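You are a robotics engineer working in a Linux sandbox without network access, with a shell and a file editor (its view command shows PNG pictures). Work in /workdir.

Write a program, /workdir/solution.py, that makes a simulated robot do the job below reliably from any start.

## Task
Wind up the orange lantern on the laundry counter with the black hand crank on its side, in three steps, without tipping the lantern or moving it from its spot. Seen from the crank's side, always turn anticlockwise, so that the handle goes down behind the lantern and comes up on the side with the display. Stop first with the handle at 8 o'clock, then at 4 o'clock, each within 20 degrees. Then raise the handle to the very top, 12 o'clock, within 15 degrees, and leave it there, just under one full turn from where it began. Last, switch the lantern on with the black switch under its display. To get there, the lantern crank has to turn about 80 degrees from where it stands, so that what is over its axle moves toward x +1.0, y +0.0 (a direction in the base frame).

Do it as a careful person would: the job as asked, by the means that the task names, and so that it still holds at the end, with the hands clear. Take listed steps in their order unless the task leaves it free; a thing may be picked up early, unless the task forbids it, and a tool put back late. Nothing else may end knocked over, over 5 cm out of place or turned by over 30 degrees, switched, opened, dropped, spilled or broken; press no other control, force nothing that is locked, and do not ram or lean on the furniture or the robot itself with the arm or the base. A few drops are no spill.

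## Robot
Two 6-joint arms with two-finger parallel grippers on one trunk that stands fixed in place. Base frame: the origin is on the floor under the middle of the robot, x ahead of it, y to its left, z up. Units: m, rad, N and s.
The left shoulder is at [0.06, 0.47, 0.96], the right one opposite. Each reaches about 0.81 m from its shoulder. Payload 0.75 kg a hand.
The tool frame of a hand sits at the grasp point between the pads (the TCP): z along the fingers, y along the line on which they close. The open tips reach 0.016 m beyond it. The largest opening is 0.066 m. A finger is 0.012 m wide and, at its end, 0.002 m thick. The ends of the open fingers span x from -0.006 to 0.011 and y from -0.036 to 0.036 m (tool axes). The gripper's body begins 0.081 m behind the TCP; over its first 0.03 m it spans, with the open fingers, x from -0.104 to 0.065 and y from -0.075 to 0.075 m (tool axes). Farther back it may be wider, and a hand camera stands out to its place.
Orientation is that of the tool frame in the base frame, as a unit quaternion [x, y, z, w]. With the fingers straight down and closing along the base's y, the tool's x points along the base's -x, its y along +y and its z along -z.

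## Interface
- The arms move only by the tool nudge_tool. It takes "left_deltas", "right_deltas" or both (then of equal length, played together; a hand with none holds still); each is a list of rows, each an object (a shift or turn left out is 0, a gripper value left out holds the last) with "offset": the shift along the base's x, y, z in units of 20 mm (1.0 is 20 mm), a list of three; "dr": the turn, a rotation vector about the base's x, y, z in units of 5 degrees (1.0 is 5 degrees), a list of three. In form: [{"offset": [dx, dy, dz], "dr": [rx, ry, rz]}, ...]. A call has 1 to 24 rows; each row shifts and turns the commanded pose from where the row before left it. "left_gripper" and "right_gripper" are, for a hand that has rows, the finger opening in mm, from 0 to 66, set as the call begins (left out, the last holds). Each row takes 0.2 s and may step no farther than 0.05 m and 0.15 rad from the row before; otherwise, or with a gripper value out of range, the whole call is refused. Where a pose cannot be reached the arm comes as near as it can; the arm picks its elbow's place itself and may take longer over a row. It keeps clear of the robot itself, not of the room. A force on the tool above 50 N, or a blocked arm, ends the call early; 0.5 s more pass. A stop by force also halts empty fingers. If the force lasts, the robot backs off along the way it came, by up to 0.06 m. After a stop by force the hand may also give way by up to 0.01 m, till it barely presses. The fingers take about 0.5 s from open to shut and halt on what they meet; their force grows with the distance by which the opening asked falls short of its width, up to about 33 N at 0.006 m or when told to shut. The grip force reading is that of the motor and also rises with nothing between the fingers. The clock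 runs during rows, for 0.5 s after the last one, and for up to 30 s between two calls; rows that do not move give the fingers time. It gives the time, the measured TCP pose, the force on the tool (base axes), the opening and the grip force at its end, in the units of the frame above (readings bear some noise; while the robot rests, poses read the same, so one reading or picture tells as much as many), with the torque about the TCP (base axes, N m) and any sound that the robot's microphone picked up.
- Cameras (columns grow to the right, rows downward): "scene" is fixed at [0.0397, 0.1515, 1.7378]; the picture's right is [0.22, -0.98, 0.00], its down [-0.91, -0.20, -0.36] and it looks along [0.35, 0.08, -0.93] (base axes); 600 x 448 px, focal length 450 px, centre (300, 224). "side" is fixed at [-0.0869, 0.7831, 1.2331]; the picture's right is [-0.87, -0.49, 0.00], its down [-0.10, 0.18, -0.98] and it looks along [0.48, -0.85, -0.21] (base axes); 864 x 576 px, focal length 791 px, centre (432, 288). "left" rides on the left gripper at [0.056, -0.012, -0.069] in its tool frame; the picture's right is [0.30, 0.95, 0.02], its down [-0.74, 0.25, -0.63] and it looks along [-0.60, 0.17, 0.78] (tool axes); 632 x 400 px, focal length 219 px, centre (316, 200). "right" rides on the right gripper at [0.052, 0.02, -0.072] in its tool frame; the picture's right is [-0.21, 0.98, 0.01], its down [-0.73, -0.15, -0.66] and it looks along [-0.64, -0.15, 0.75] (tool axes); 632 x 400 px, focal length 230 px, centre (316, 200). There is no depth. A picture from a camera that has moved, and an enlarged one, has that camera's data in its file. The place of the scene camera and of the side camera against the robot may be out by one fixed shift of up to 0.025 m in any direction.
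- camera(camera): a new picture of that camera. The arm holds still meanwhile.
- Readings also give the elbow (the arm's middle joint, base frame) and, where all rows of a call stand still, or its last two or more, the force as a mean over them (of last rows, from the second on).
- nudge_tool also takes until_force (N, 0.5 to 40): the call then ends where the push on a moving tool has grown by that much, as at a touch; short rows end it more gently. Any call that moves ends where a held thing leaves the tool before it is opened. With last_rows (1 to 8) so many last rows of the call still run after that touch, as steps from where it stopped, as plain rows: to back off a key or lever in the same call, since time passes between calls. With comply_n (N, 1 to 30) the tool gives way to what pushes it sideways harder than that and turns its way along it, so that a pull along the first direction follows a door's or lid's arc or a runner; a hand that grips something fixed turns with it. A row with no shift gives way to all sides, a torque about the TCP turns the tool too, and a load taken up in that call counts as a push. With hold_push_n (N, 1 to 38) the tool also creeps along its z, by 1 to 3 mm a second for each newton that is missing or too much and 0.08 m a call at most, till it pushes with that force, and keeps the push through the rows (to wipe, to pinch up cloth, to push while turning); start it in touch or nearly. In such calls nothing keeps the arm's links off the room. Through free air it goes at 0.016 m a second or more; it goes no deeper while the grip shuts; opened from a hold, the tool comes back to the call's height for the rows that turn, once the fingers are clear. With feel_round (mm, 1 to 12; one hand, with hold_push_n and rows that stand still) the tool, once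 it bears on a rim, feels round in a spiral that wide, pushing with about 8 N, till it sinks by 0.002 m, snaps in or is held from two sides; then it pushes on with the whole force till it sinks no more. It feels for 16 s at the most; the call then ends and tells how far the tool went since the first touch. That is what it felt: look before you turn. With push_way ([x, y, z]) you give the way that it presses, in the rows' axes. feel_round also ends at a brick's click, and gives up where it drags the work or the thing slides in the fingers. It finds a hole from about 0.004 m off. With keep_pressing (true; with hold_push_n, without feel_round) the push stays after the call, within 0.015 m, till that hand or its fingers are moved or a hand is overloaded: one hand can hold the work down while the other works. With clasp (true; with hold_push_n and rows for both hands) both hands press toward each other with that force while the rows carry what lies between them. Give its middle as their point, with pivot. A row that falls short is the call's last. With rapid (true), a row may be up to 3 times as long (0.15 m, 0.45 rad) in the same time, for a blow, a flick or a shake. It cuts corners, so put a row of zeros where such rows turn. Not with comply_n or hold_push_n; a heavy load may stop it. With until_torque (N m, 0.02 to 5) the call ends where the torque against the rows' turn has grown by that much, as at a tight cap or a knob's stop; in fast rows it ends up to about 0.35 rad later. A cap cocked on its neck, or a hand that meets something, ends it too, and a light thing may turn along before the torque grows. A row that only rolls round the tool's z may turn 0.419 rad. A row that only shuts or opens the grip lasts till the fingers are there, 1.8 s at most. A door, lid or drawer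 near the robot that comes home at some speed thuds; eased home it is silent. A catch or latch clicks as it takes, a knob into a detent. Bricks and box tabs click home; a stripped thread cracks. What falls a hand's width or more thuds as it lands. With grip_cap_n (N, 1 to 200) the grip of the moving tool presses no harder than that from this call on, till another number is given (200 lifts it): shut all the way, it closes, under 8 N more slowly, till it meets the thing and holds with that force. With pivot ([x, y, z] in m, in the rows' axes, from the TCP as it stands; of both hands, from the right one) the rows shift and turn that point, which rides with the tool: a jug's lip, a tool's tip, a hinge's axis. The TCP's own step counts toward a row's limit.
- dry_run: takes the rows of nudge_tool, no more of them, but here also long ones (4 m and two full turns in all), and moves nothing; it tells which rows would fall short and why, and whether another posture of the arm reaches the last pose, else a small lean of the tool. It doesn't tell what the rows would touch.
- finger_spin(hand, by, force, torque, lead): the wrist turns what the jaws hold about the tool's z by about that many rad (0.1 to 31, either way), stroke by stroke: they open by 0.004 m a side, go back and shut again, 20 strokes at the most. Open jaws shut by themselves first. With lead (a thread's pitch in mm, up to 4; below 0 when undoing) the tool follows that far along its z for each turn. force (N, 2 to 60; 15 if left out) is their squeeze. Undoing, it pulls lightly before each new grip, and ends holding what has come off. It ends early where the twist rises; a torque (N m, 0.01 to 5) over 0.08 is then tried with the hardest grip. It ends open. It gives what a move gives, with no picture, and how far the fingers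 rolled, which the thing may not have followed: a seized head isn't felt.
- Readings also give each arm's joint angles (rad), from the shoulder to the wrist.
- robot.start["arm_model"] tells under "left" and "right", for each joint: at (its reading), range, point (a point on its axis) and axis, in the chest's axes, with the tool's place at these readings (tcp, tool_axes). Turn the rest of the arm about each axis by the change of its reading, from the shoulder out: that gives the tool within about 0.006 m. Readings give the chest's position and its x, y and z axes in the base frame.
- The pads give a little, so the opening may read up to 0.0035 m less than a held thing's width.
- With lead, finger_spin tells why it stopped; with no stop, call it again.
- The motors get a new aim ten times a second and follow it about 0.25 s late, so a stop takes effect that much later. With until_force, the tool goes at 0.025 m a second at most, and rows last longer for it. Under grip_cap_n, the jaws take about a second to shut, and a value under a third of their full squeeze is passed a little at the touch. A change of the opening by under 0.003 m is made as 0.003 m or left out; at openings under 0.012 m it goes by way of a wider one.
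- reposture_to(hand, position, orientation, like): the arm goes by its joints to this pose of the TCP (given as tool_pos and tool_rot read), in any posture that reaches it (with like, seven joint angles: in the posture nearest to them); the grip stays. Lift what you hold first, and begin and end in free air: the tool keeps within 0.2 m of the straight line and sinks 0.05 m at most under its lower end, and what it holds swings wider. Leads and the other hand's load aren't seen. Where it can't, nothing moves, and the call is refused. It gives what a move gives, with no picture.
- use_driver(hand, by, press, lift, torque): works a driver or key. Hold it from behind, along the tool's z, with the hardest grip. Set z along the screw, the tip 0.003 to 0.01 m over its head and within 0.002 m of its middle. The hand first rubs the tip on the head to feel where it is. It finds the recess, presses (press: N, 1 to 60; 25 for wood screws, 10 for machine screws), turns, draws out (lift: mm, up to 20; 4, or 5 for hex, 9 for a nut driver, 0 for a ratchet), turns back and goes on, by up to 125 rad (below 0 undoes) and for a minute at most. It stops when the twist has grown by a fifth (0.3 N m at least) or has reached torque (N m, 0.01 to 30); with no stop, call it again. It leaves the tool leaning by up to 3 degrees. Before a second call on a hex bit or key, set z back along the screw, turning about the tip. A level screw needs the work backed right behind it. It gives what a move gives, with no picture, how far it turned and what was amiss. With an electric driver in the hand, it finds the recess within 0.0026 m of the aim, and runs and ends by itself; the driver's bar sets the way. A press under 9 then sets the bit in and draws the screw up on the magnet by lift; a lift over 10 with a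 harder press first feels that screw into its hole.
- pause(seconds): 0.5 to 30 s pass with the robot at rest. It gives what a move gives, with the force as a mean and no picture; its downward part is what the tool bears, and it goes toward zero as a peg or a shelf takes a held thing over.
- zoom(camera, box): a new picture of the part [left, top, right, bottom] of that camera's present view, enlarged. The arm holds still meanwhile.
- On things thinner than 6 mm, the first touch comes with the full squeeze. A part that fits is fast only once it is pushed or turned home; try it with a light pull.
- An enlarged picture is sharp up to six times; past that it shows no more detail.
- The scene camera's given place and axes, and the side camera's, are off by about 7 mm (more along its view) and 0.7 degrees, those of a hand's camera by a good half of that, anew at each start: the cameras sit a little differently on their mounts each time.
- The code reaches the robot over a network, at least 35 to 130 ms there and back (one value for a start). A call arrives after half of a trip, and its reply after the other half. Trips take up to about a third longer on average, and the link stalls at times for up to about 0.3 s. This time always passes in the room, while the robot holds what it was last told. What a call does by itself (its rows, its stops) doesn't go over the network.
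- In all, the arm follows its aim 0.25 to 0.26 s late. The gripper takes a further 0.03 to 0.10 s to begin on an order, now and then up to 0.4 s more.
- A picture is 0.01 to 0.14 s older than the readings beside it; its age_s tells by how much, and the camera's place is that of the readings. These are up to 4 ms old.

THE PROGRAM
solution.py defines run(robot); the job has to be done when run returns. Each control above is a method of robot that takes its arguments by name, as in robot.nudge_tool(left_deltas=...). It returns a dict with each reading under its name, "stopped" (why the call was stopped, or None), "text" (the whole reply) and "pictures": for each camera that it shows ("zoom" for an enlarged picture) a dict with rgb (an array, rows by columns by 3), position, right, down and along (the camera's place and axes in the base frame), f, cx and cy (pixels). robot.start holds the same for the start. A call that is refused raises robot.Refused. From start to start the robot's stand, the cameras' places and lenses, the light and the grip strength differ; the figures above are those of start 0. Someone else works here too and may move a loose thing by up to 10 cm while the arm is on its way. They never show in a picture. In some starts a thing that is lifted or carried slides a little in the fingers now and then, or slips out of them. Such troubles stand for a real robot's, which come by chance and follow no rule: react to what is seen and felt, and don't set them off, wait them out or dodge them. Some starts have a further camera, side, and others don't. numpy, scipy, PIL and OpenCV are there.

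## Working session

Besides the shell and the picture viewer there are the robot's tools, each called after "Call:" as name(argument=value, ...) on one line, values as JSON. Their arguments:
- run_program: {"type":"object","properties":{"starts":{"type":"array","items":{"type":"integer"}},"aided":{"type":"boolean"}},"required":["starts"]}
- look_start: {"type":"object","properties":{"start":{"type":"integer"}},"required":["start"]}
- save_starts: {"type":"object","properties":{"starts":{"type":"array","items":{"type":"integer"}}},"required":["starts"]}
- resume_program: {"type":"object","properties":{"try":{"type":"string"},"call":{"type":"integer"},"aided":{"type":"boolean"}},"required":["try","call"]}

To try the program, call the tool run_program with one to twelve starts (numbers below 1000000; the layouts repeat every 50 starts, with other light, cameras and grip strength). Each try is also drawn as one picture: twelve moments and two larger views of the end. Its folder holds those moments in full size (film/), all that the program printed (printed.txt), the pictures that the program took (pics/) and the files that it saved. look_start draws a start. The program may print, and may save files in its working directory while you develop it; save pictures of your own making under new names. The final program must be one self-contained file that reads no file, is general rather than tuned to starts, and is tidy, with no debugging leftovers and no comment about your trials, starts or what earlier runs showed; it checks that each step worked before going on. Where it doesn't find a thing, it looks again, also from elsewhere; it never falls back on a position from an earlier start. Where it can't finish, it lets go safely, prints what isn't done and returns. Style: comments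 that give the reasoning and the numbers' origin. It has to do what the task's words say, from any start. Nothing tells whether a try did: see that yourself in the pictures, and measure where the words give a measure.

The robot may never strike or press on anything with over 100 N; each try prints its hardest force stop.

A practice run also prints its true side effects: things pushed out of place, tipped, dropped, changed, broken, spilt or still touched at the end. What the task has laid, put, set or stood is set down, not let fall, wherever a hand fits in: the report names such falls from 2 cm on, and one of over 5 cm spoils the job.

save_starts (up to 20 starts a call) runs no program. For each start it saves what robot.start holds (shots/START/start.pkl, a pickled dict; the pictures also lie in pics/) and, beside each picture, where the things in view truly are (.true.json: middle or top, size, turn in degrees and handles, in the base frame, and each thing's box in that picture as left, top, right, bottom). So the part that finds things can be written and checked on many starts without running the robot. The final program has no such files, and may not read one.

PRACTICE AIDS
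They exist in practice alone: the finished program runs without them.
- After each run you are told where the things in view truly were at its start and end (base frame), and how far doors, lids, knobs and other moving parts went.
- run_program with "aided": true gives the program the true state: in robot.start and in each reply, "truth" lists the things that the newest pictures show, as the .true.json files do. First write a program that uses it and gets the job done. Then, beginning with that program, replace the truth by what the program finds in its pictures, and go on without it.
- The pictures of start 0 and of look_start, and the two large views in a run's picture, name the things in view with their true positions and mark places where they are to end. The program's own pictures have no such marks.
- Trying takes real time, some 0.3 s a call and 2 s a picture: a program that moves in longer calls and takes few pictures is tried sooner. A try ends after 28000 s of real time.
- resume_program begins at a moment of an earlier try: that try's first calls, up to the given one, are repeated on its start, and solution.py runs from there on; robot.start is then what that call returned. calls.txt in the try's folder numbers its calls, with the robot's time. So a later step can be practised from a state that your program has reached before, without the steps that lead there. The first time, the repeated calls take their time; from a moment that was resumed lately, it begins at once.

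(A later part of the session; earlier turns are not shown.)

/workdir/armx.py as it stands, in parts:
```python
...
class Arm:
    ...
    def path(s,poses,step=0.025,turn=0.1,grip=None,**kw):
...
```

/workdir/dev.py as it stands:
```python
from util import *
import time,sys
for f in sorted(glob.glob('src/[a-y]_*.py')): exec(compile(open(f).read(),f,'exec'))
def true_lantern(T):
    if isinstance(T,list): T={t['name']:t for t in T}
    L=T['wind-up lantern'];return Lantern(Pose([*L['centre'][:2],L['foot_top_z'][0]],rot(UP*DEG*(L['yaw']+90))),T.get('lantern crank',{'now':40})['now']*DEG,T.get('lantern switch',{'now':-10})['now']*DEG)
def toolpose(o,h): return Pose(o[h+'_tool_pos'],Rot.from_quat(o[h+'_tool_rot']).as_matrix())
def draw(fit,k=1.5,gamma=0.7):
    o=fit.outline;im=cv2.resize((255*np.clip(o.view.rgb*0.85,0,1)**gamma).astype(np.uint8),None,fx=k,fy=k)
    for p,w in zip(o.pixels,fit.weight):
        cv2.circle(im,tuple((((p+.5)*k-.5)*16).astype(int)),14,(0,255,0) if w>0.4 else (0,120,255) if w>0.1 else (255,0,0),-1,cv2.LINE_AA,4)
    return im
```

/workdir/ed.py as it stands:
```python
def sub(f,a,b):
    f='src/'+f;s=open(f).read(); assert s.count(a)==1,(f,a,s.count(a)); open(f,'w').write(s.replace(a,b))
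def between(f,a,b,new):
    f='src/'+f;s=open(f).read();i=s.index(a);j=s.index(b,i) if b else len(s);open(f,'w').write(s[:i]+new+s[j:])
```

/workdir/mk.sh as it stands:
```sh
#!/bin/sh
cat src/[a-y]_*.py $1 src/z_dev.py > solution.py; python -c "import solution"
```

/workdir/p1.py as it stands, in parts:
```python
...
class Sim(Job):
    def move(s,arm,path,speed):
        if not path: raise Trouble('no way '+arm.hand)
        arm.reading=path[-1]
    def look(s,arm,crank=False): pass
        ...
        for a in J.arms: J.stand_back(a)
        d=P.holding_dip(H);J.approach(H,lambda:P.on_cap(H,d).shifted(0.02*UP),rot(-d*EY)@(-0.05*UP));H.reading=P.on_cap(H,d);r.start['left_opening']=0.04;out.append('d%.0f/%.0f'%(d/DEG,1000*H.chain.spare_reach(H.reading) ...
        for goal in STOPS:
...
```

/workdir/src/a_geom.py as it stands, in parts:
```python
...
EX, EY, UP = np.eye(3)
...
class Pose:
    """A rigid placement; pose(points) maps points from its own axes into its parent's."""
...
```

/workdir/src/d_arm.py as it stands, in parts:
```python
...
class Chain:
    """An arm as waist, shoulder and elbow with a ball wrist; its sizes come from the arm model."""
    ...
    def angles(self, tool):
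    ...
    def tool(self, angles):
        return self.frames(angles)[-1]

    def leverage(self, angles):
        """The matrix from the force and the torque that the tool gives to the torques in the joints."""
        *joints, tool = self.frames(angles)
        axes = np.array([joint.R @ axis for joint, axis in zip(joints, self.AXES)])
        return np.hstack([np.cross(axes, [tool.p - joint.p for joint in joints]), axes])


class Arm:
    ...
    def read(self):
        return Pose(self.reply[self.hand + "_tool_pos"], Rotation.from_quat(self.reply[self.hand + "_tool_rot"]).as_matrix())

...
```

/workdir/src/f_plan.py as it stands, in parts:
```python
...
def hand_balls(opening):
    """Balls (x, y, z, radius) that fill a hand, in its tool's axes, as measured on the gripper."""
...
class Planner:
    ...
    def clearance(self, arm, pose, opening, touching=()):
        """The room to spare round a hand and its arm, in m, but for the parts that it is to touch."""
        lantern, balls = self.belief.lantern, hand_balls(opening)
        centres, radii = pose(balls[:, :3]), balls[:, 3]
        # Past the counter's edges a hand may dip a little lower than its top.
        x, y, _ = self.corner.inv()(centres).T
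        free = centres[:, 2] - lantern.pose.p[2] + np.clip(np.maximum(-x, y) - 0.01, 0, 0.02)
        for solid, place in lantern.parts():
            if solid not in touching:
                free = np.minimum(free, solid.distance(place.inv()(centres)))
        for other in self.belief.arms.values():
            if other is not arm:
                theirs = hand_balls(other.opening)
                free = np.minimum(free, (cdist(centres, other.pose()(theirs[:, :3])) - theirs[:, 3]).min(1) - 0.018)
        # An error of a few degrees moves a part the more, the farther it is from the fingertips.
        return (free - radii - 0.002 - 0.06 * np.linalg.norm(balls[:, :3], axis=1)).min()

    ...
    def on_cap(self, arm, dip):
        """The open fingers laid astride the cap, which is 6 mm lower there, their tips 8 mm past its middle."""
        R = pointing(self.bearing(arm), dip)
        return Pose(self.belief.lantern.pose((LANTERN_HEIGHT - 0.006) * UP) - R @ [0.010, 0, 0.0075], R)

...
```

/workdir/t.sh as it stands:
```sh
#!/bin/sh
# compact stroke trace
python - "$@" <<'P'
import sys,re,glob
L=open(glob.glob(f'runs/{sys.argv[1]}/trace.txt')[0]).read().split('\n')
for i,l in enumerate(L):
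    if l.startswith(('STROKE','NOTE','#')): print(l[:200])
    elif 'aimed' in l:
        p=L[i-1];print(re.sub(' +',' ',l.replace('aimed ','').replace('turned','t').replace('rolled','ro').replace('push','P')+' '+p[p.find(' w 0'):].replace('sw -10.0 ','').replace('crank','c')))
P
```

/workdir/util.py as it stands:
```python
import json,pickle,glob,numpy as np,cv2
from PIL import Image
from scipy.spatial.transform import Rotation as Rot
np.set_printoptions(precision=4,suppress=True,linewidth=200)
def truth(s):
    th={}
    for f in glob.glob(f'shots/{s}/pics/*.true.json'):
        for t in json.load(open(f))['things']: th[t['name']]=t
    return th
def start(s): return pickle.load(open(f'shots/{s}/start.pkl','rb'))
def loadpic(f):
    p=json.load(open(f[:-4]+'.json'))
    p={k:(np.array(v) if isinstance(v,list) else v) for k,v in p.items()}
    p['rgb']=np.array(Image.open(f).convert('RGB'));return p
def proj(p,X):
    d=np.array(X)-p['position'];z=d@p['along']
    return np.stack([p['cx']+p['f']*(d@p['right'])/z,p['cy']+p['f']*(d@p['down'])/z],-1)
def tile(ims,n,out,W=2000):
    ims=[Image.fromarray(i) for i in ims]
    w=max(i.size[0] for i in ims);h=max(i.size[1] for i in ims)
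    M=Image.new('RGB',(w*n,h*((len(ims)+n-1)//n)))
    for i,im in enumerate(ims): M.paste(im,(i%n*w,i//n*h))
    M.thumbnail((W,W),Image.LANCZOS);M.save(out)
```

Call:
run_program(starts=[2,3,6,25,26], aided=true)

```text
start 2: the program ran to its end; ended at 318 s after 161 calls; force stops 0; side effects: none; picture: runs/030_start2/film.png
truly, at the start (base frame, m): lantern crank middle [0.412, 0.158, 0.981], turned to 40.0 degrees (shut 0.0, open 360.0); lantern switch middle [0.418, 0.064, 0.919], turned to -10.0 degrees (shut -10.0, open 10.0); wind-up lantern middle [0.447, 0.104, 0.986], turned -37.0 degrees; canvas shoe middle [0.469, -0.239, 0.912], turned 3.0 degrees; shoe dryer button middle [0.575, -0.266, 0.895], slid to -0.0 (shut 0.0, open 0.003)
truly, at the end (base frame, m): lantern crank middle [0.398, 0.14, 0.989], turned to 356.1 degrees (shut 0.0, open 360.0); lantern switch middle [0.416, 0.066, 0.92], turned to 10.0 degrees (shut -10.0, open 10.0); wind-up lantern middle [0.447, 0.104, 0.986], turned -39.0 degrees; canvas shoe middle [0.469, -0.239, 0.912], turned 3.0 degrees; shoe dryer button middle [0.575, -0.266, 0.895], slid to -0.0 (shut 0.0, open 0.003); tea towel middle [0.61, 0.521, 1.188], its own corners [[0.467, 0.502, 1.085], [0.741, 0.519, 1.094], [0.746, 0.55, 1.087], [0.476, 0.523, 1.096]], 12% lying open
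truly, parts that move: lantern crank turns from 0 (shut) to 360 (open) degrees: 40 at the start, 40 to 356.1 on the way, 356.1 at the end; lantern switch turns from -10 (shut) to 10 (open) degrees: -10 at the start, -10 to 10 on the way, 10 at the end; shoe dryer button slides from 0 (shut) to 3 (open) mm: -0 at the start, -0 to -0 on the way, -0 at the end; sewing drawer slides from 0 (shut) to 390 (open) mm: 0 at the start, 0 to 0 on the way, 0 at the end
Letting go: the left arm was held up on its way
Letting go: the left arm was held up on its way
{'tilt': 0, 'back': 0.4, 'top': 356.1, 'shift': 1, 'yaw': 2.0, 't': 317.8} || crank 356.1 sw 10.0 d[0 0] yaw -2 tilt 0 ["NOTE None {'left hand out of reach, approached as far as the arm can': 'row 24 (row 24: th", "NOTE None {'left hand out of reach, approached as far as the arm can': 'row 19 (row 19: th"] ['pressed 0 [-55.5   0.4  57.1] ']

start 3: the program ran to its end; ended at 291 s after 167 calls; force stops 0; side effects: none; picture: runs/030_start3/film.png
truly, at the start (base frame, m): lantern crank middle [0.478, 0.138, 0.984], turned to 40.0 degrees (shut 0.0, open 360.0); lantern switch middle [0.406, 0.079, 0.923], turned to -10.0 degrees (shut -10.0, open 10.0); wind-up lantern middle [0.455, 0.078, 0.989], turned -91.0 degrees; canvas shoe middle [0.448, -0.257, 0.915], turned 0.0 degrees; hand towel middle [0.49, 0.571, 0.939], its own corners [[0.32, 0.538, 0.822], [0.641, 0.568, 0.811], [0.652, 0.584, 0.843], [0.336, 0.586, 0.823]], 12% lying open; tea towel middle [0.63, 0.495, 1.192], its own corners [[0.487, 0.484, 1.089], [0.76, 0.486, 1.098], [0.768, 0.516, 1.09], [0.496, 0.504, 1.1]], 12% lying open; shoe dryer button middle [0.552, -0.289, 0.898], slid to -0.0 (shut 0.0, open 0.003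)
truly, at the end (base frame, m): lantern crank middle [0.456, 0.138, 0.992], turned to 351.3 degrees (shut 0.0, open 360.0); lantern switch middle [0.41, 0.078, 0.923], turned to 10.0 degrees (shut -10.0, open 10.0); wind-up lantern middle [0.459, 0.077, 0.989], turned -92.0 degrees; canvas shoe middle [0.448, -0.257, 0.915], turned 0.0 degrees; shoe dryer button middle [0.552, -0.289, 0.898], slid to -0.0 (shut 0.0, open 0.003); tea towel middle [0.63, 0.495, 1.192], its own corners [[0.487, 0.484, 1.089], [0.76, 0.486, 1.098], [0.768, 0.516, 1.09], [0.496, 0.504, 1.1]], 12% lying open; hand towel middle [0.49, 0.571, 0.939], its own corners [[0.32, 0.538, 0.822], [0.641, 0.568, 0.811], [0.652, 0.584, 0.843], [0.336, 0.586, 0.823]], 12% lying open; shoe dryer middle [0.713, -0.17, 0.948], turned -87.0 degrees
truly, parts that move: lantern crank turns from 0 (shut) to 360 (open) degrees: 40 at the start, 40 to 351.3 on the way, 351.3 at the end; lantern switch turns from -10 (shut) to 10 (open) degrees: -10 at the start, -10 to 10 on the way, 10 at the end; shoe dryer button slides from 0 (shut) to 3 (open) mm: -0 at the start, -0 to -0 on the way, -0 at the end; sewing drawer slides from 0 (shut) to 390 (open) mm: 0 at the start, 0 to 0 on the way, 0 at the end
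{'tilt': 0, 'back': 0.1, 'top': 351.3, 'shift': 7, 'yaw': 1.0, 't': 291.4} || crank 351.3 sw 10.0 d[ 4 -1] yaw -1 tilt 0 [] ['pressed 0 [-52.3  -0.7  57.9] ']

start 6: the program ran to its end; ended at 320 s after 160 calls; force stops 0; side effects: none; picture: runs/030_start6/film.png
truly, at the start (base frame, m): lantern crank middle [0.518, 0.116, 0.983], turned to 40.0 degrees (shut 0.0, open 360.0); lantern switch middle [0.425, 0.109, 0.922], turned to -10.0 degrees (shut -10.0, open 10.0); wind-up lantern middle [0.464, 0.08, 0.988], turned -126.0 degrees; canvas shoe middle [0.471, -0.258, 0.914], turned 3.0 degrees; shoe dryer button middle [0.576, -0.285, 0.897], slid to -0.0 (shut 0.0, open 0.003)
truly, at the end (base frame, m): lantern crank middle [0.5, 0.129, 0.991], turned to 357.1 degrees (shut 0.0, open 360.0); lantern switch middle [0.425, 0.108, 0.923], turned to 10.0 degrees (shut -10.0, open 10.0); wind-up lantern middle [0.466, 0.079, 0.988], turned -126.0 degrees; canvas shoe middle [0.471, -0.258, 0.914], turned 3.0 degrees; shoe dryer button middle [0.576, -0.285, 0.897], slid to -0.0 (shut 0.0, open 0.003); tea towel middle [0.617, 0.502, 1.191], its own corners [[0.474, 0.484, 1.088], [0.747, 0.499, 1.097], [0.753, 0.529, 1.09], [0.482, 0.504, 1.099]], 12% lying open; shoe dryer middle [0.731, -0.158, 0.947], turned -84.0 degrees
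truly, parts that move: lantern crank turns from 0 (shut) to 360 (open) degrees: 40 at the start, 40 to 357.1 on the way, 357.1 at the end; lantern switch turns from -10 (shut) to 10 (open) degrees: -10 at the start, -10 to 10 on the way, 10 at the end; shoe dryer button slides from 0 (shut) to 3 (open) mm: -0 at the start, -0 to -0 on the way, -0 at the end; sewing drawer slides from 0 (shut) to 390 (open) mm: 0 at the start, 0 to 0 on the way, 0 at the end
{'tilt': 0, 'back': 1.4, 'top': 357.1, 'shift': 2, 'yaw': 1.0, 't': 319.5} || crank 357.1 sw 10.0 d[ 2 -1] yaw +0 tilt 0 [] ['pressed 0 [-52.9  -1.5  58.6] ']

start 25: the program ran to its end; ended at 244 s after 129 calls; force stops 0; side effects: none; picture: runs/030_start25/film.png
truly, at the start (base frame, m): lantern crank middle [0.433, 0.163, 0.992], turned to 40.0 degrees (shut 0.0, open 360.0); lantern switch middle [0.442, 0.069, 0.931], turned to -10.0 degrees (shut -10.0, open 10.0); wind-up lantern middle [0.47, 0.11, 0.997], turned -35.0 degrees; canvas shoe middle [0.462, -0.243, 0.923], turned 2.0 degrees; shoe dryer button middle [0.566, -0.273, 0.906], slid to -0.0 (shut 0.0, open 0.003)
truly, at the end (base frame, m): lantern crank middle [0.418, 0.141, 1.0], turned to 355.6 degrees (shut 0.0, open 360.0); lantern switch middle [0.442, 0.068, 0.931], turned to 10.0 degrees (shut -10.0, open 10.0); wind-up lantern middle [0.47, 0.108, 0.997], turned -35.0 degrees; canvas shoe middle [0.462, -0.243, 0.923], turned 2.0 degrees; shoe dryer button middle [0.566, -0.273, 0.906], slid to -0.0 (shut 0.0, open 0.003); tea towel middle [0.626, 0.513, 1.2], its own corners [[0.483, 0.498, 1.097], [0.756, 0.507, 1.106], [0.763, 0.537, 1.099], [0.492, 0.519, 1.108]], 12% lying open; hand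 towel middle [0.484, 0.586, 0.948], its own corners [[0.314, 0.549, 0.83], [0.635, 0.586, 0.819], [0.645, 0.603, 0.851], [0.329, 0.597, 0.831]], 12% lying open
truly, parts that move: lantern crank turns from 0 (shut) to 360 (open) degrees: 40 at the start, 39.7 to 355.6 on the way, 355.6 at the end; lantern switch turns from -10 (shut) to 10 (open) degrees: -10 at the start, -10 to 10 on the way, 10 at the end; shoe dryer button slides from 0 (shut) to 3 (open) mm: -0 at the start, -0 to -0 on the way, -0 at the end; sewing drawer slides from 0 (shut) to 390 (open) mm: 0 at the start, 0 to 0 on the way, 0 at the end
{'tilt': 0, 'back': 0.4, 'top': 355.6, 'shift': 2, 'yaw': 0, 't': 244.0} || crank 355.6 sw 10.0 d[ 0 -2] yaw +0 tilt 0 [] ['pressed 12 [-53.4  -0.3  59.6]']

start 26: the program ran to its end; ended at 324 s after 154 calls; force stops 0; side effects: none; picture: runs/030_start26/film.png
truly, at the start (base frame, m): lantern crank middle [0.502, 0.104, 0.978], turned to 40.0 degrees (shut 0.0, open 360.0); lantern switch middle [0.409, 0.117, 0.917], turned to -10.0 degrees (shut -10.0, open 10.0); wind-up lantern middle [0.442, 0.08, 0.983], turned -138.0 degrees; hand towel middle [0.473, 0.563, 0.934], its own corners [[0.303, 0.528, 0.816], [0.624, 0.562, 0.806], [0.635, 0.579, 0.837], [0.318, 0.575, 0.817]], 12% lying open; canvas shoe middle [0.445, -0.265, 0.909], turned 1.0 degrees; tea towel middle [0.614, 0.49, 1.186], its own corners [[0.471, 0.476, 1.083], [0.745, 0.483, 1.092], [0.751, 0.513, 1.085], [0.48, 0.496, 1.094]], 12% lying open; shoe dryer button middle [0.55, -0.296, 0.892], slid to -0.0 (shut 0.0, open 0.003)
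truly, at the end (base frame, m): lantern crank middle [0.485, 0.122, 0.986], turned to 356.6 degrees (shut 0.0, open 360.0); lantern switch middle [0.408, 0.116, 0.918], turned to 10.0 degrees (shut -10.0, open 10.0); wind-up lantern middle [0.442, 0.08, 0.983], turned -138.0 degrees; canvas shoe middle [0.445, -0.265, 0.909], turned 1.0 degrees; shoe dryer button middle [0.55, -0.296, 0.892], slid to -0.0 (shut 0.0, open 0.003); tea towel middle [0.614, 0.49, 1.186], its own corners [[0.471, 0.476, 1.083], [0.745, 0.483, 1.092], [0.751, 0.513, 1.085], [0.48, 0.496, 1.094]], 12% lying open; hand towel middle [0.473, 0.563, 0.934], its own corners [[0.303, 0.528, 0.816], [0.624, 0.562, 0.806], [0.635, 0.579, 0.837], [0.318, 0.575, 0.817]], 12% lying open
truly, parts that move: lantern crank turns from 0 (shut) to 360 (open) degrees: 40 at the start, 40 to 356.6 on the way, 356.6 at the end; lantern switch turns from -10 (shut) to 10 (open) degrees: -10 at the start, -10 to 10 on the way, 10 at the end; shoe dryer button slides from 0 (shut) to 3 (open) mm: -0 at the start, -0 to -0 on the way, -0 at the end; sewing drawer slides from 0 (shut) to 390 (open) mm: 0 at the start, 0 to 0 on the way, 0 at the end
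{'tilt': 0, 'back': 1.2, 'top': 356.6, 'shift': 0, 'yaw': 0, 't': 323.8} || crank 356.6 sw 10.0 d[0 0] yaw +0 tilt 0 [] ['pressed 0 [-54.   -0.   55.2] ']
```

```bash
cd /workdir && grep -B4 -A3 'NOTE.*reach' runs/030_start2/trace.txt | cut -c1-200; echo;  grep -A28 '# press ' runs/030_start25/trace.txt | cut -c1-150; echo; grep -A24 '# press ' runs/030_start3/trace.txt | cut -c1-150;  grep -h ' pic' runs/030_*/trace.txt | grep -o 'chi [0-9]*' | sort -k2n | uniq -c | tr '\n' ' ' | tr -s ' '
```

```text
#   sweep q0.63 crank 356.3 sup 0.54 128 || crank 356.1 sw -10.0 d[ 0 -1] yaw +0 tilt 0
# stop 356.34692364127807 || crank 356.1 sw -10.0 d[ 0 -1] yaw +0 tilt 0
# press left [-20.  15. -45.]
174.5 l 8  err [-0.1 -0.2 -0.3] [ 0.2 -0.1  0.5] F [  5 -11  -4] w 0.0405 || crank 356.1 sw -10.0 d[ 0 -1] yaw +0 tilt 0
NOTE None {'left hand out of reach, approached as far as the arm can': 'row 24 (row 24: the arm would meet the other arm; short by 0.008 m and 0.017 rad)'}
182.9 l 31  err [-54.4   1.7 114.7] [  6.   -1.9 -11.1] F [-1 20 -2] w 0.0405 || crank 356.1 sw -10.0 d[ 0 -1] yaw +0 tilt 0
# TROUBLE the left arm was held up on its way
184.3 l 4  err [-53.8   2.  116.4] [  5.7  -2.1 -10.8] F [-1 15 -4] w 0.0405 || crank 356.1 sw -10.0 d[ 0 -1] yaw +0 tilt 0
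--
223.6 r 18  err [1.5 0.3 0.3] [ 0.7  0.2 -0.6] F [ 9 15 39] w 0.0659 || crank 356.1 sw -10.0 d[0 0] yaw -1 tilt 0
# held [9.0, 15.3, 39.2] [1.5 0.3 0.3] || crank 356.1 sw -10.0 d[0 0] yaw -1 tilt 0
224.8 l 3 {'left_gripper': 40.0} err [-2.3  1.5  3.1] [-0.2  0.1  0.3] F [  9 -10   6] w 0.0405 || crank 356.1 sw -10.0 d[0 0] yaw -1 tilt 0
# press left [-30.  15. -30.]
NOTE None {'left hand out of reach, approached as far as the arm can': 'row 19 (row 19: the arm would meet the other arm; short by 0.017 m and 0.122 rad)'}
232.5 l 27  err [-40.7  22.7 104.9] [ 10.8  24.9 -18.4] F [-2 17 -4] w 0.0405 || crank 356.1 sw -10.0 d[0 0] yaw -1 tilt 0
# TROUBLE the left arm was held up on its way
233.9 l 4  err [-40.4  21.5 107.2] [ 10.9  24.5 -18.7] F [  2 -10   4] w 0.0405 || crank 356.1 sw -10.0 d[0 0] yaw -1 tilt 0

# press left [-20.  15. -45.]
184.8 l 8  err [ 2.8  1.1 -3.2] [0.1 0.1 0.3] F [ 10  -4 -11] w 0.0403 || crank 355.6 sw -10.0 d[ 1 -1] yaw +0 tilt 0
200.7 l 56  err [-0.9  0.5 -3.3] [-0.4  0.4  0.3] F [-4 13  1] w 0.0403 || crank 355.6 sw -10.0 d[ 1 -1] yaw +0 tilt 0
   pic 22 q0.73 n400 [-0.5  0.8 -1.3] [0.  0.4 0.6 0.4] crank 356.7 sup 0.63 66 chi 1 || crank 355.6 sw -10.0 d[ 1 -1] yaw +0 tilt 0
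204.1 l 8  err [-0.7  0.1 -2.6] [0.4 0.2 0.5] F [-11  25   3] w 0.0403 || crank 355.6 sw -10.0 d[ 1 -1] yaw +0 tilt 0
   pic 23 q0.75 n322 [ 0.  -0.6  0.7] [ 0.2 -0.  -0.3 -0.1] crank 356.6 sup 0.34 45 chi 0 || crank 355.6 sw -10.0 d[ 1 -1] yaw +0 tilt 0
206.5 l 3 {'left_gripper': 0} err [ 0.5 -0.8 -5. ] [0.2 0.4 0.2] F [-2  1  1] w 0.0 || crank 355.6 sw -10.0 d[ 1 -1] yaw +0 tilt 0
207.9 l 4  err [ 0.1 -0.1 -8.8] [ 0.9  0.4 -0.3] F [ 10 -27  -5] w 0.0 || crank 355.6 sw -10.0 d[ 1 -1] yaw +0 tilt 0
   pic 24 q0.81 n170 [ 0.4  1.  -0.4] [-0.1  0.  -0.1 -0. ] crank 356.5 sup 0.00 0 chi 1 || crank 355.6 sw -10.0 d[ 1 -1] yaw +0 tilt 0
209.7 l 2  err [-0.4 -0.1 -2.6] [ 0.2 -0.1 -0.1] F [  9 -26  -5] w 0.0 || crank 355.6 sw -10.0 d[ 1 -1] yaw +0 tilt 0
210.7 l 2  err [-0.3 -0.2 -2.1] [ 0.1 -0.   0. ] F [ 10 -26  -5] w 0.0 || crank 355.6 sw -10.0 d[ 1 -1] yaw +0 tilt 0
211.7 l 2  err [0.2 0.7 1.1] [-0.  -0.1  0. ] F [  8 -23  -6] w 0.0 || crank 355.6 sw -10.0 d[ 1 -1] yaw +0 tilt 0
212.9 l 3  err [-4.6 -6.4  0.8] [-0.3  0.1 -1.2] F [  9 -31  -4] w 0.0 || crank 355.6 sw -9.5 d[ 1 -1] yaw +0 tilt 0
213.9 l 2  err [-4.7 -6.2  0.8] [-0.4  0.  -1.5] F [  1 -16  -6] w 0.0 || crank 355.6 sw -9.2 d[ 1 -1] yaw +0 tilt 0
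214.9 l 2  err [-4.7 -6.1  0.8] [-0.4  0.  -1.5] F [ -2 -14  -6] w 0.0 || crank 355.6 sw -9.2 d[ 1 -1] yaw +0 tilt 0
215.9 l 2  err [-4.6 -6.   0.8] [-0.3  0.1 -1.4] F [  1 -27  -5] w 0.0 || crank 355.6 sw -8.7 d[ 1 -1] yaw +0 tilt 0
NOTE None {'heard': 'click'}
216.9 l 2  err [-1.4 -2.2  2.3] [-0.3 -0.2 -0.7] F [  2 -27  -4] w 0.0 || crank 355.6 sw 10.0 d[1 0] yaw +0 tilt 0
# pressed 12 [-53.4  -0.3  59.6] || crank 355.6 sw 10.0 d[1 0] yaw +0 tilt 0
219.1 l 8  err [-0.1  0.8 -3.6] [-0.4  0.5  0.3] F [-5 16  2] w 0.0 || crank 355.6 sw 10.0 d[ 1 -1] yaw +0 tilt 0
220.3 l 3  err [-1.2  1.2 -1.1] [-0.   0.2 -0.2] F [-9 26  2] w 0.0 || crank 355.6 sw 10.0 d[ 1 -1] yaw +0 tilt 0
221.7 l 3 {'left_gripper': 40.0} err [-1.2  0.7 -1.3] [-0.1  0.1 -0.1] F [-9 25  2] w 0.04 || crank 355.6 sw 10.0 d[ 1 -1] yaw +0 tilt 0
223.1 l 4  err [-1.1  0.3  0. ] [-0.2  0.1 -0.1] F [ 3 -7  0] w 0.04 || crank 355.6 sw 10.0 d[ 1 -1] yaw +0 tilt 0
225.3 l 8  err [-0.5  1.  -3.2] [0.1 0.1 0. ] F [  7 -21  -5] w 0.04 || crank 355.6 sw 10.0 d[ 1 -1] yaw +0 tilt 0
237.1 l 39  err [-0.8  4.2  8.6] [-0.4 -1.4 -0.4] F [ 10 -10   8] w 0.04 || crank 355.6 sw 10.0 d[ 1 -1] yaw +0 tilt 0
238.5 r 4  err [-1.4 -0.1  1.8] [-0.8 -1.6  0.5] F [ -6 -12  -5] w 0.066 || crank 355.6 sw 10.0 d[ 0 -2] yaw +0 tilt 0
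240.9 r 9  err [ 0.7 -0.  -1.9] [-0.4  0.3  0.1] F [  0  -1 -11] w 0.066 || crank 355.6 sw 10.0 d[ 0 -2] yaw +0 tilt 0
244.0 r 12  err [ 5.  -3.4  7.2] [ 0.7 -1.3 -1.7] F [ 4  4 -4] w 0.066 || crank 355.6 sw 10.0 d[ 0 -2] yaw +0 tilt 0

# press left [  0.  15. -15.]
248.5 l 8  err [-1.6 -2.6 -0.7] [-0.2  0.1 -0.3] F [ -1  -2 -10] w 0.0402 || crank 351.3 sw -10.0 d[ 6 -3] yaw -1 tilt 0
261.1 l 40  err [-1.1 -1.3 -0.8] [-0.6  0.2  0.4] F [1 0 4] w 0.0402 || crank 351.3 sw -10.0 d[ 6 -3] yaw -1 tilt 0
   pic 27 q0.76 n410 [ 2.4 -1.1  1.2] [-0.3 -0.2 -0.3 -0. ] crank 351.4 sup 0.66 41 chi 1 || crank 351.3 sw -10.0 d[ 6 -3] yaw -1 tilt 0
264.5 l 8  err [ 0.1 -3.3  1.6] [-0.8 -0.2  0.1] F [-6 14  4] w 0.0402 || crank 351.3 sw -10.0 d[ 6 -3] yaw -1 tilt 0
   pic 28 q0.76 n441 [-0.1 -0.2  0.4] [ 0.1 -0.  -0.2 -0. ] crank 351.4 sup 0.64 36 chi 0 || crank 351.3 sw -10.0 d[ 6 -3] yaw -1 tilt 0
267.0 l 3 {'left_gripper': 0} err [ 1.1 -3.9  1.4] [-0.8 -0.1 -0.1] F [-6 13  2] w 0.0 || crank 351.3 sw -10.0 d[ 6 -3] yaw -1 tilt 0
268.2 l 3  err [ 0.3 -0.7  1.1] [-0.9  0.1  0.2] F [-7 14  4] w 0.0 || crank 351.3 sw -10.0 d[ 6 -3] yaw -1 tilt 0
   pic 29 q0.78 n255 [ 0.2 -0.3 -0.4] [-0.2  0.1 -0.1 -0. ] crank 351.4 sup 0.00 0 chi 0 || crank 351.3 sw -10.0 d[ 6 -3] yaw -1 tilt 0
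270.1 l 2  err [-0.7  0.  -0.1] [-0.5 -0.1 -0.1] F [-7 13  4] w 0.0 || crank 351.3 sw -10.0 d[ 6 -3] yaw -1 tilt 0
NOTE None {'heard': 'click'}
271.4 l 3  err [-1.6 -0.7  0.5] [-0.1 -0.3 -0. ] F [-10  16   6] w 0.0 || crank 351.3 sw 10.0 d[ 6 -3] yaw -1 tilt 0
# pressed 0 [-52.3  -0.7  57.9] || crank 351.3 sw 10.0 d[ 6 -3] yaw -1 tilt 0
273.1 l 6  err [ 1.  -1.8 -1.2] [ 0.2  0.  -0.3] F [  7 -15  -9] w 0.0 || crank 351.3 sw 10.0 d[ 6 -3] yaw -1 tilt 0
274.4 l 3  err [ 0.3 -0.5  0.7] [-0.1 -0.1 -0. ] F [  5 -15  -8] w 0.0 || crank 351.3 sw 10.0 d[ 6 -3] yaw -1 tilt 0
275.8 l 3 {'left_gripper': 40.0} err [ 0.2 -0.4  1. ] [-0.2 -0.1  0. ] F [  6 -16  -8] w 0.04 || crank 351.3 sw 10.0 d[ 6 -3] yaw -1 tilt 0
277.2 l 4  err [ 0.2 -0.3  0.9] [-0.4 -0.   0. ] F [ 1  2 -2] w 0.04 || crank 351.3 sw 10.0 d[ 6 -3] yaw -1 tilt 0
284.6 l 30  err [-0.6  1.5  0.1] [ 0.1 -0.3  0.1] F [-13   7 -10] w 0.04 || crank 351.3 sw 10.0 d[ 6 -3] yaw -1 tilt 0
286.0 r 4  err [ 6.6 -4.1 -3.1] [ 0.2 -0.6 -0. ] F [ -7 -10  -6] w 0.066 || crank 351.3 sw 10.0 d[ 5 -2] yaw -1 tilt 0
288.5 r 9  err [ 0.9  1.2 -4.5] [-0.6  0.2  0. ] F [ -1   0 -10] w 0.066 || crank 351.3 sw 10.0 d[ 4 -1] yaw -1 tilt 0
291.4 r 11  err [ 5.1 -4.1  4. ] [-0.1 -0.9 -1.9] F [ 0  0 -9] w 0.066 || crank 351.3 sw 10.0 d[ 4 -1] yaw -1 tilt 0
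 106 chi 0 41 chi 1 7 chi 2 8 chi 3 3 chi 4 2 chi 5 
```

```bash
cd /workdir && cat > k4.py <<'E'
from dev import *
for d in sys.argv[1:]:
    log=pickle.load(open(d+'/log.pkl','rb'));rows=[]
    for e in log:
        if e.get('hand')=='right': aim=Pose(*e['cmd'])
        if e.get('hand')=='left' and e['o']['time_s']>12:
            o=e['o'];b=hand_balls(o['left_opening']);th=hand_balls(o['right_opening']);out=[]
            for H in (toolpose(o,'right'),aim):
                D=cdist(toolpose(o,'left')(b[:,:3]),H(th[:,:3]))-th[:,3]-b[:,3:];i,j=np.unravel_index(D.argmin(),D.shape);out+=[round(D.min()*1000),(b[i,:3]*1000).round(),(th[j,:3]*1000).round()]
            rows.append((*out,o['time_s'],'meet' in o['text']))
    print(d,*min([r for r in rows if not r[-1]],key=lambda r:r[0]))
    for r in rows:
        if r[-1]: print('    ',*r)
E
python k4.py runs/029* runs/030*
```

```text
runs/029_start0 29 [ -98.   -8. -102.] [-2. 34. 16.] 61 [-22. -31. -40.] [ 8. 34. 16.] 43.7 False
runs/029_start10 17 [ -98.   -8. -102.] [ 30.  62. -54.] -4 [ -98.   -8. -102.] [-12.  66. -76.] 138.1 False
runs/029_start16 24 [ -98.    8. -102.] [-12.  45. -12.] 38 [-12.  20. -12.] [-2. 34. 16.] 170.8 False
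runs/029_start2 8 [ -98.   -8. -102.] [-12.  66. -76.] 3 [ -5. -13.   7.] [ 17.  45. -12.] 157.4 False
     20 [ -98.    8. -102.] [ 56.  14. -77.] -9 [ -98.   -8. -102.] [   0.    0. -140.] 179.8 True
     20 [ -98.    8. -102.] [ 56.  14. -77.] -9 [ -98.   -8. -102.] [   0.    0. -140.] 181.3 True
runs/029_start20 65 [ -98.    8. -102.] [-2. 34. 16.] 79 [-8. 16. -2.] [-2. 33. 16.] 196.4 False
runs/029_start3 22 [ -98.   -8. -102.] [-2. 34. 16.] 46 [-17. -26. -26.] [-2. 34. 16.] 41.9 False
runs/030_start2 9 [ -98.   -8. -102.] [ 30.  62. -54.] -6 [ -98.   -8. -102.] [-12.  66. -76.] 111.7 False
     36 [ -2. -21.  16.] [   0.    0. -140.] 6 [  8. -21.  16.] [   0.    0. -170.] 182.9 True
     29 [-12. -66. -76.] [   0.    0. -200.] 11 [-12. -32. -12.] [   0.    0. -170.] 232.5 True
runs/030_start25 28 [ -98.   -8. -102.] [ 12.  66. -76.] 11 [ -98.   -8. -102.] [-12.  66. -90.] 131.2 False
runs/030_start26 65 [ -98.    8. -102.] [  8. -33.  16.] 56 [ -98.    8. -102.] [ -2. -33.  16.] 175.3 False
runs/030_start3 29 [ -98.    8. -102.] [ 8. 34. 16.] 42 [ -98.   -8. -102.] [-17.  51. -26.] 160.4 False
runs/030_start6 64 [ -98.   -8. -102.] [ 8. 33. 16.] 55 [ -98.   -8. -102.] [-2. 33. 16.] 154.8 False
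```

```bash
cd /workdir && python - <<'E'
from ed import *
sub('f_plan.py',"theirs[:, 3]).min(1) - 0.018)\n","""theirs[:, 3]).min(1) - 0.014)
                # The robot itself keeps a hand away from where the other wrist is aimed, lower while that one presses.
                free = np.minimum(free, cdist(centres, other.aim(np.outer([-0.14, -0.18, -0.22], UP))).min(1) - 0.06)
""")
s=open('/workdir/p1.py').read()
s=s.replace("        arm.reading=path[-1]","        arm.reading=arm.aim=path[-1]").replace("H.reading=P.on_cap(H,d);","H.reading=P.on_cap(H,d);q=H.chain.angles(H.reading);H.aim=H.chain.tool(q+H.chain.leverage(q)@[0,0,-27,0,0,0]/Chain.STIFFNESS);")
open('/workdir/p1.py','w').write(s)
E
./mk.sh; ./t.sh 030_start3 | grep -v '^ ' | cut -c1-130 | grep -v sweep.*'d\[0 0' ; python p1.py 2 7 25 > /tmp/a.txt & python p1.py 10 22 4; wait; cat /tmp/a.txt
```

```text
# hold dip 18.0 0.07627609882037101
# held [10.1, 15.5, 39.1] [1.1 1.2 1. ] || crank 40.0 sw -10.0 d[1 0] yaw +1 tilt 0
STROKE 50/-2:40 e1 False
#   sweep q0.68 crank 77.4 sup 0.62 113 || crank 77.2 sw -10.0 d[ 2 -1] yaw +1 tilt 0
STROKE 46/-6:43 e1 True
#   sweep q0.70 crank 112.2 sup 0.60 111 || crank 112.2 sw -10.0 d[ 2 -1] yaw +1 tilt 0
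STROKE 50/-26:8 e12 True
#   sweep q0.72 crank 116.1 sup 0.62 88 || crank 116.1 sw -10.0 d[ 2 -1] yaw +1 tilt 0
# stop 116.10041018379313 || crank 116.1 sw -10.0 d[ 2 -1] yaw +1 tilt 0
STROKE 42/30:62 e-0 True
#   sweep q0.63 crank 172.3 sup 0.50 76 || crank 171.2 sw -10.0 d[0 1] yaw +1 tilt 0
STROKE 42/14:68 e0 True
#   sweep q0.63 crank 238.4 sup 0.58 133 || crank 238.3 sw -10.0 d[-2  2] yaw +1 tilt 0
# stop 238.3553930908164 || crank 238.3 sw -10.0 d[-2  2] yaw +1 tilt 0
STROKE 42/-2:118 e-1 True
#   sweep q0.60 crank 347.7 sup 0.54 123 || crank 347.4 sw -10.0 d[-1  2] yaw +0 tilt 0
STROKE 46/22:8 e10 True
#   sweep q0.65 crank 348.0 sup 0.61 120 || crank 347.9 sw -10.0 d[ 3 -1] yaw +0 tilt 0
STROKE 42/26:8 e11 True
#   sweep q0.61 crank 350.6 sup 0.59 122 || crank 350.5 sw -10.0 d[ 5 -2] yaw -1 tilt 0
STROKE 42/26:5 e11 True
#   sweep q0.61 crank 351.4 sup 0.59 123 || crank 351.3 sw -10.0 d[ 7 -3] yaw -1 tilt 0
# stop 351.4376464414354 || crank 351.3 sw -10.0 d[ 7 -3] yaw -1 tilt 0
# press left [  0.  15. -15.]
NOTE None {'heard': 'click'}
# pressed 0 [-52.3  -0.7  57.9] || crank 351.3 sw 10.0 d[ 6 -3] yaw -1 tilt 0
10 -51 d23/135 *34/114:80e10 | 42/58:30e6 42/50:30e4 46/46:30e1 38/50:30e6 | 42/10:116e-1 | sw -30 15 -15 e11 23s
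22 -46 d20/106 *34/114:80e10 | 42/58:40e4 42/42:27e3 42/38:27e3 34/42:27e6 | 26/54:39e9 *42/-38:77e10 | sw -40 15 -30 e12 26s
4 -41 d20/88 *38/110:80e10 | 42/58:40e4 34/42:40e2 30/38:40e2 | 26/62:58e9 26/110:58e9 | sw -30 15 -30 e11 23s
2 -37 d18/67 *38/110:80e9 | 34/50:40e9 38/46:40e2 34/42:40e5 | 26/54:58e9 26/114:58e9 | sw -40 15 -30 e12 20s
7 -36 d18/66 *34/106:80e10 | 38/54:40e5 42/50:40e2 30/34:40e4 | 26/34:39e8 *42/-38:77e10 | sw -40 15 -30 e3 24s
25 -35 d16/51 *34/102:80e9 | 34/50:40e6 34/42:40e2 34/42:40e2 | 26/54:58e4 26/114:58e4 | sw -50 15 -30 e9 18s
```

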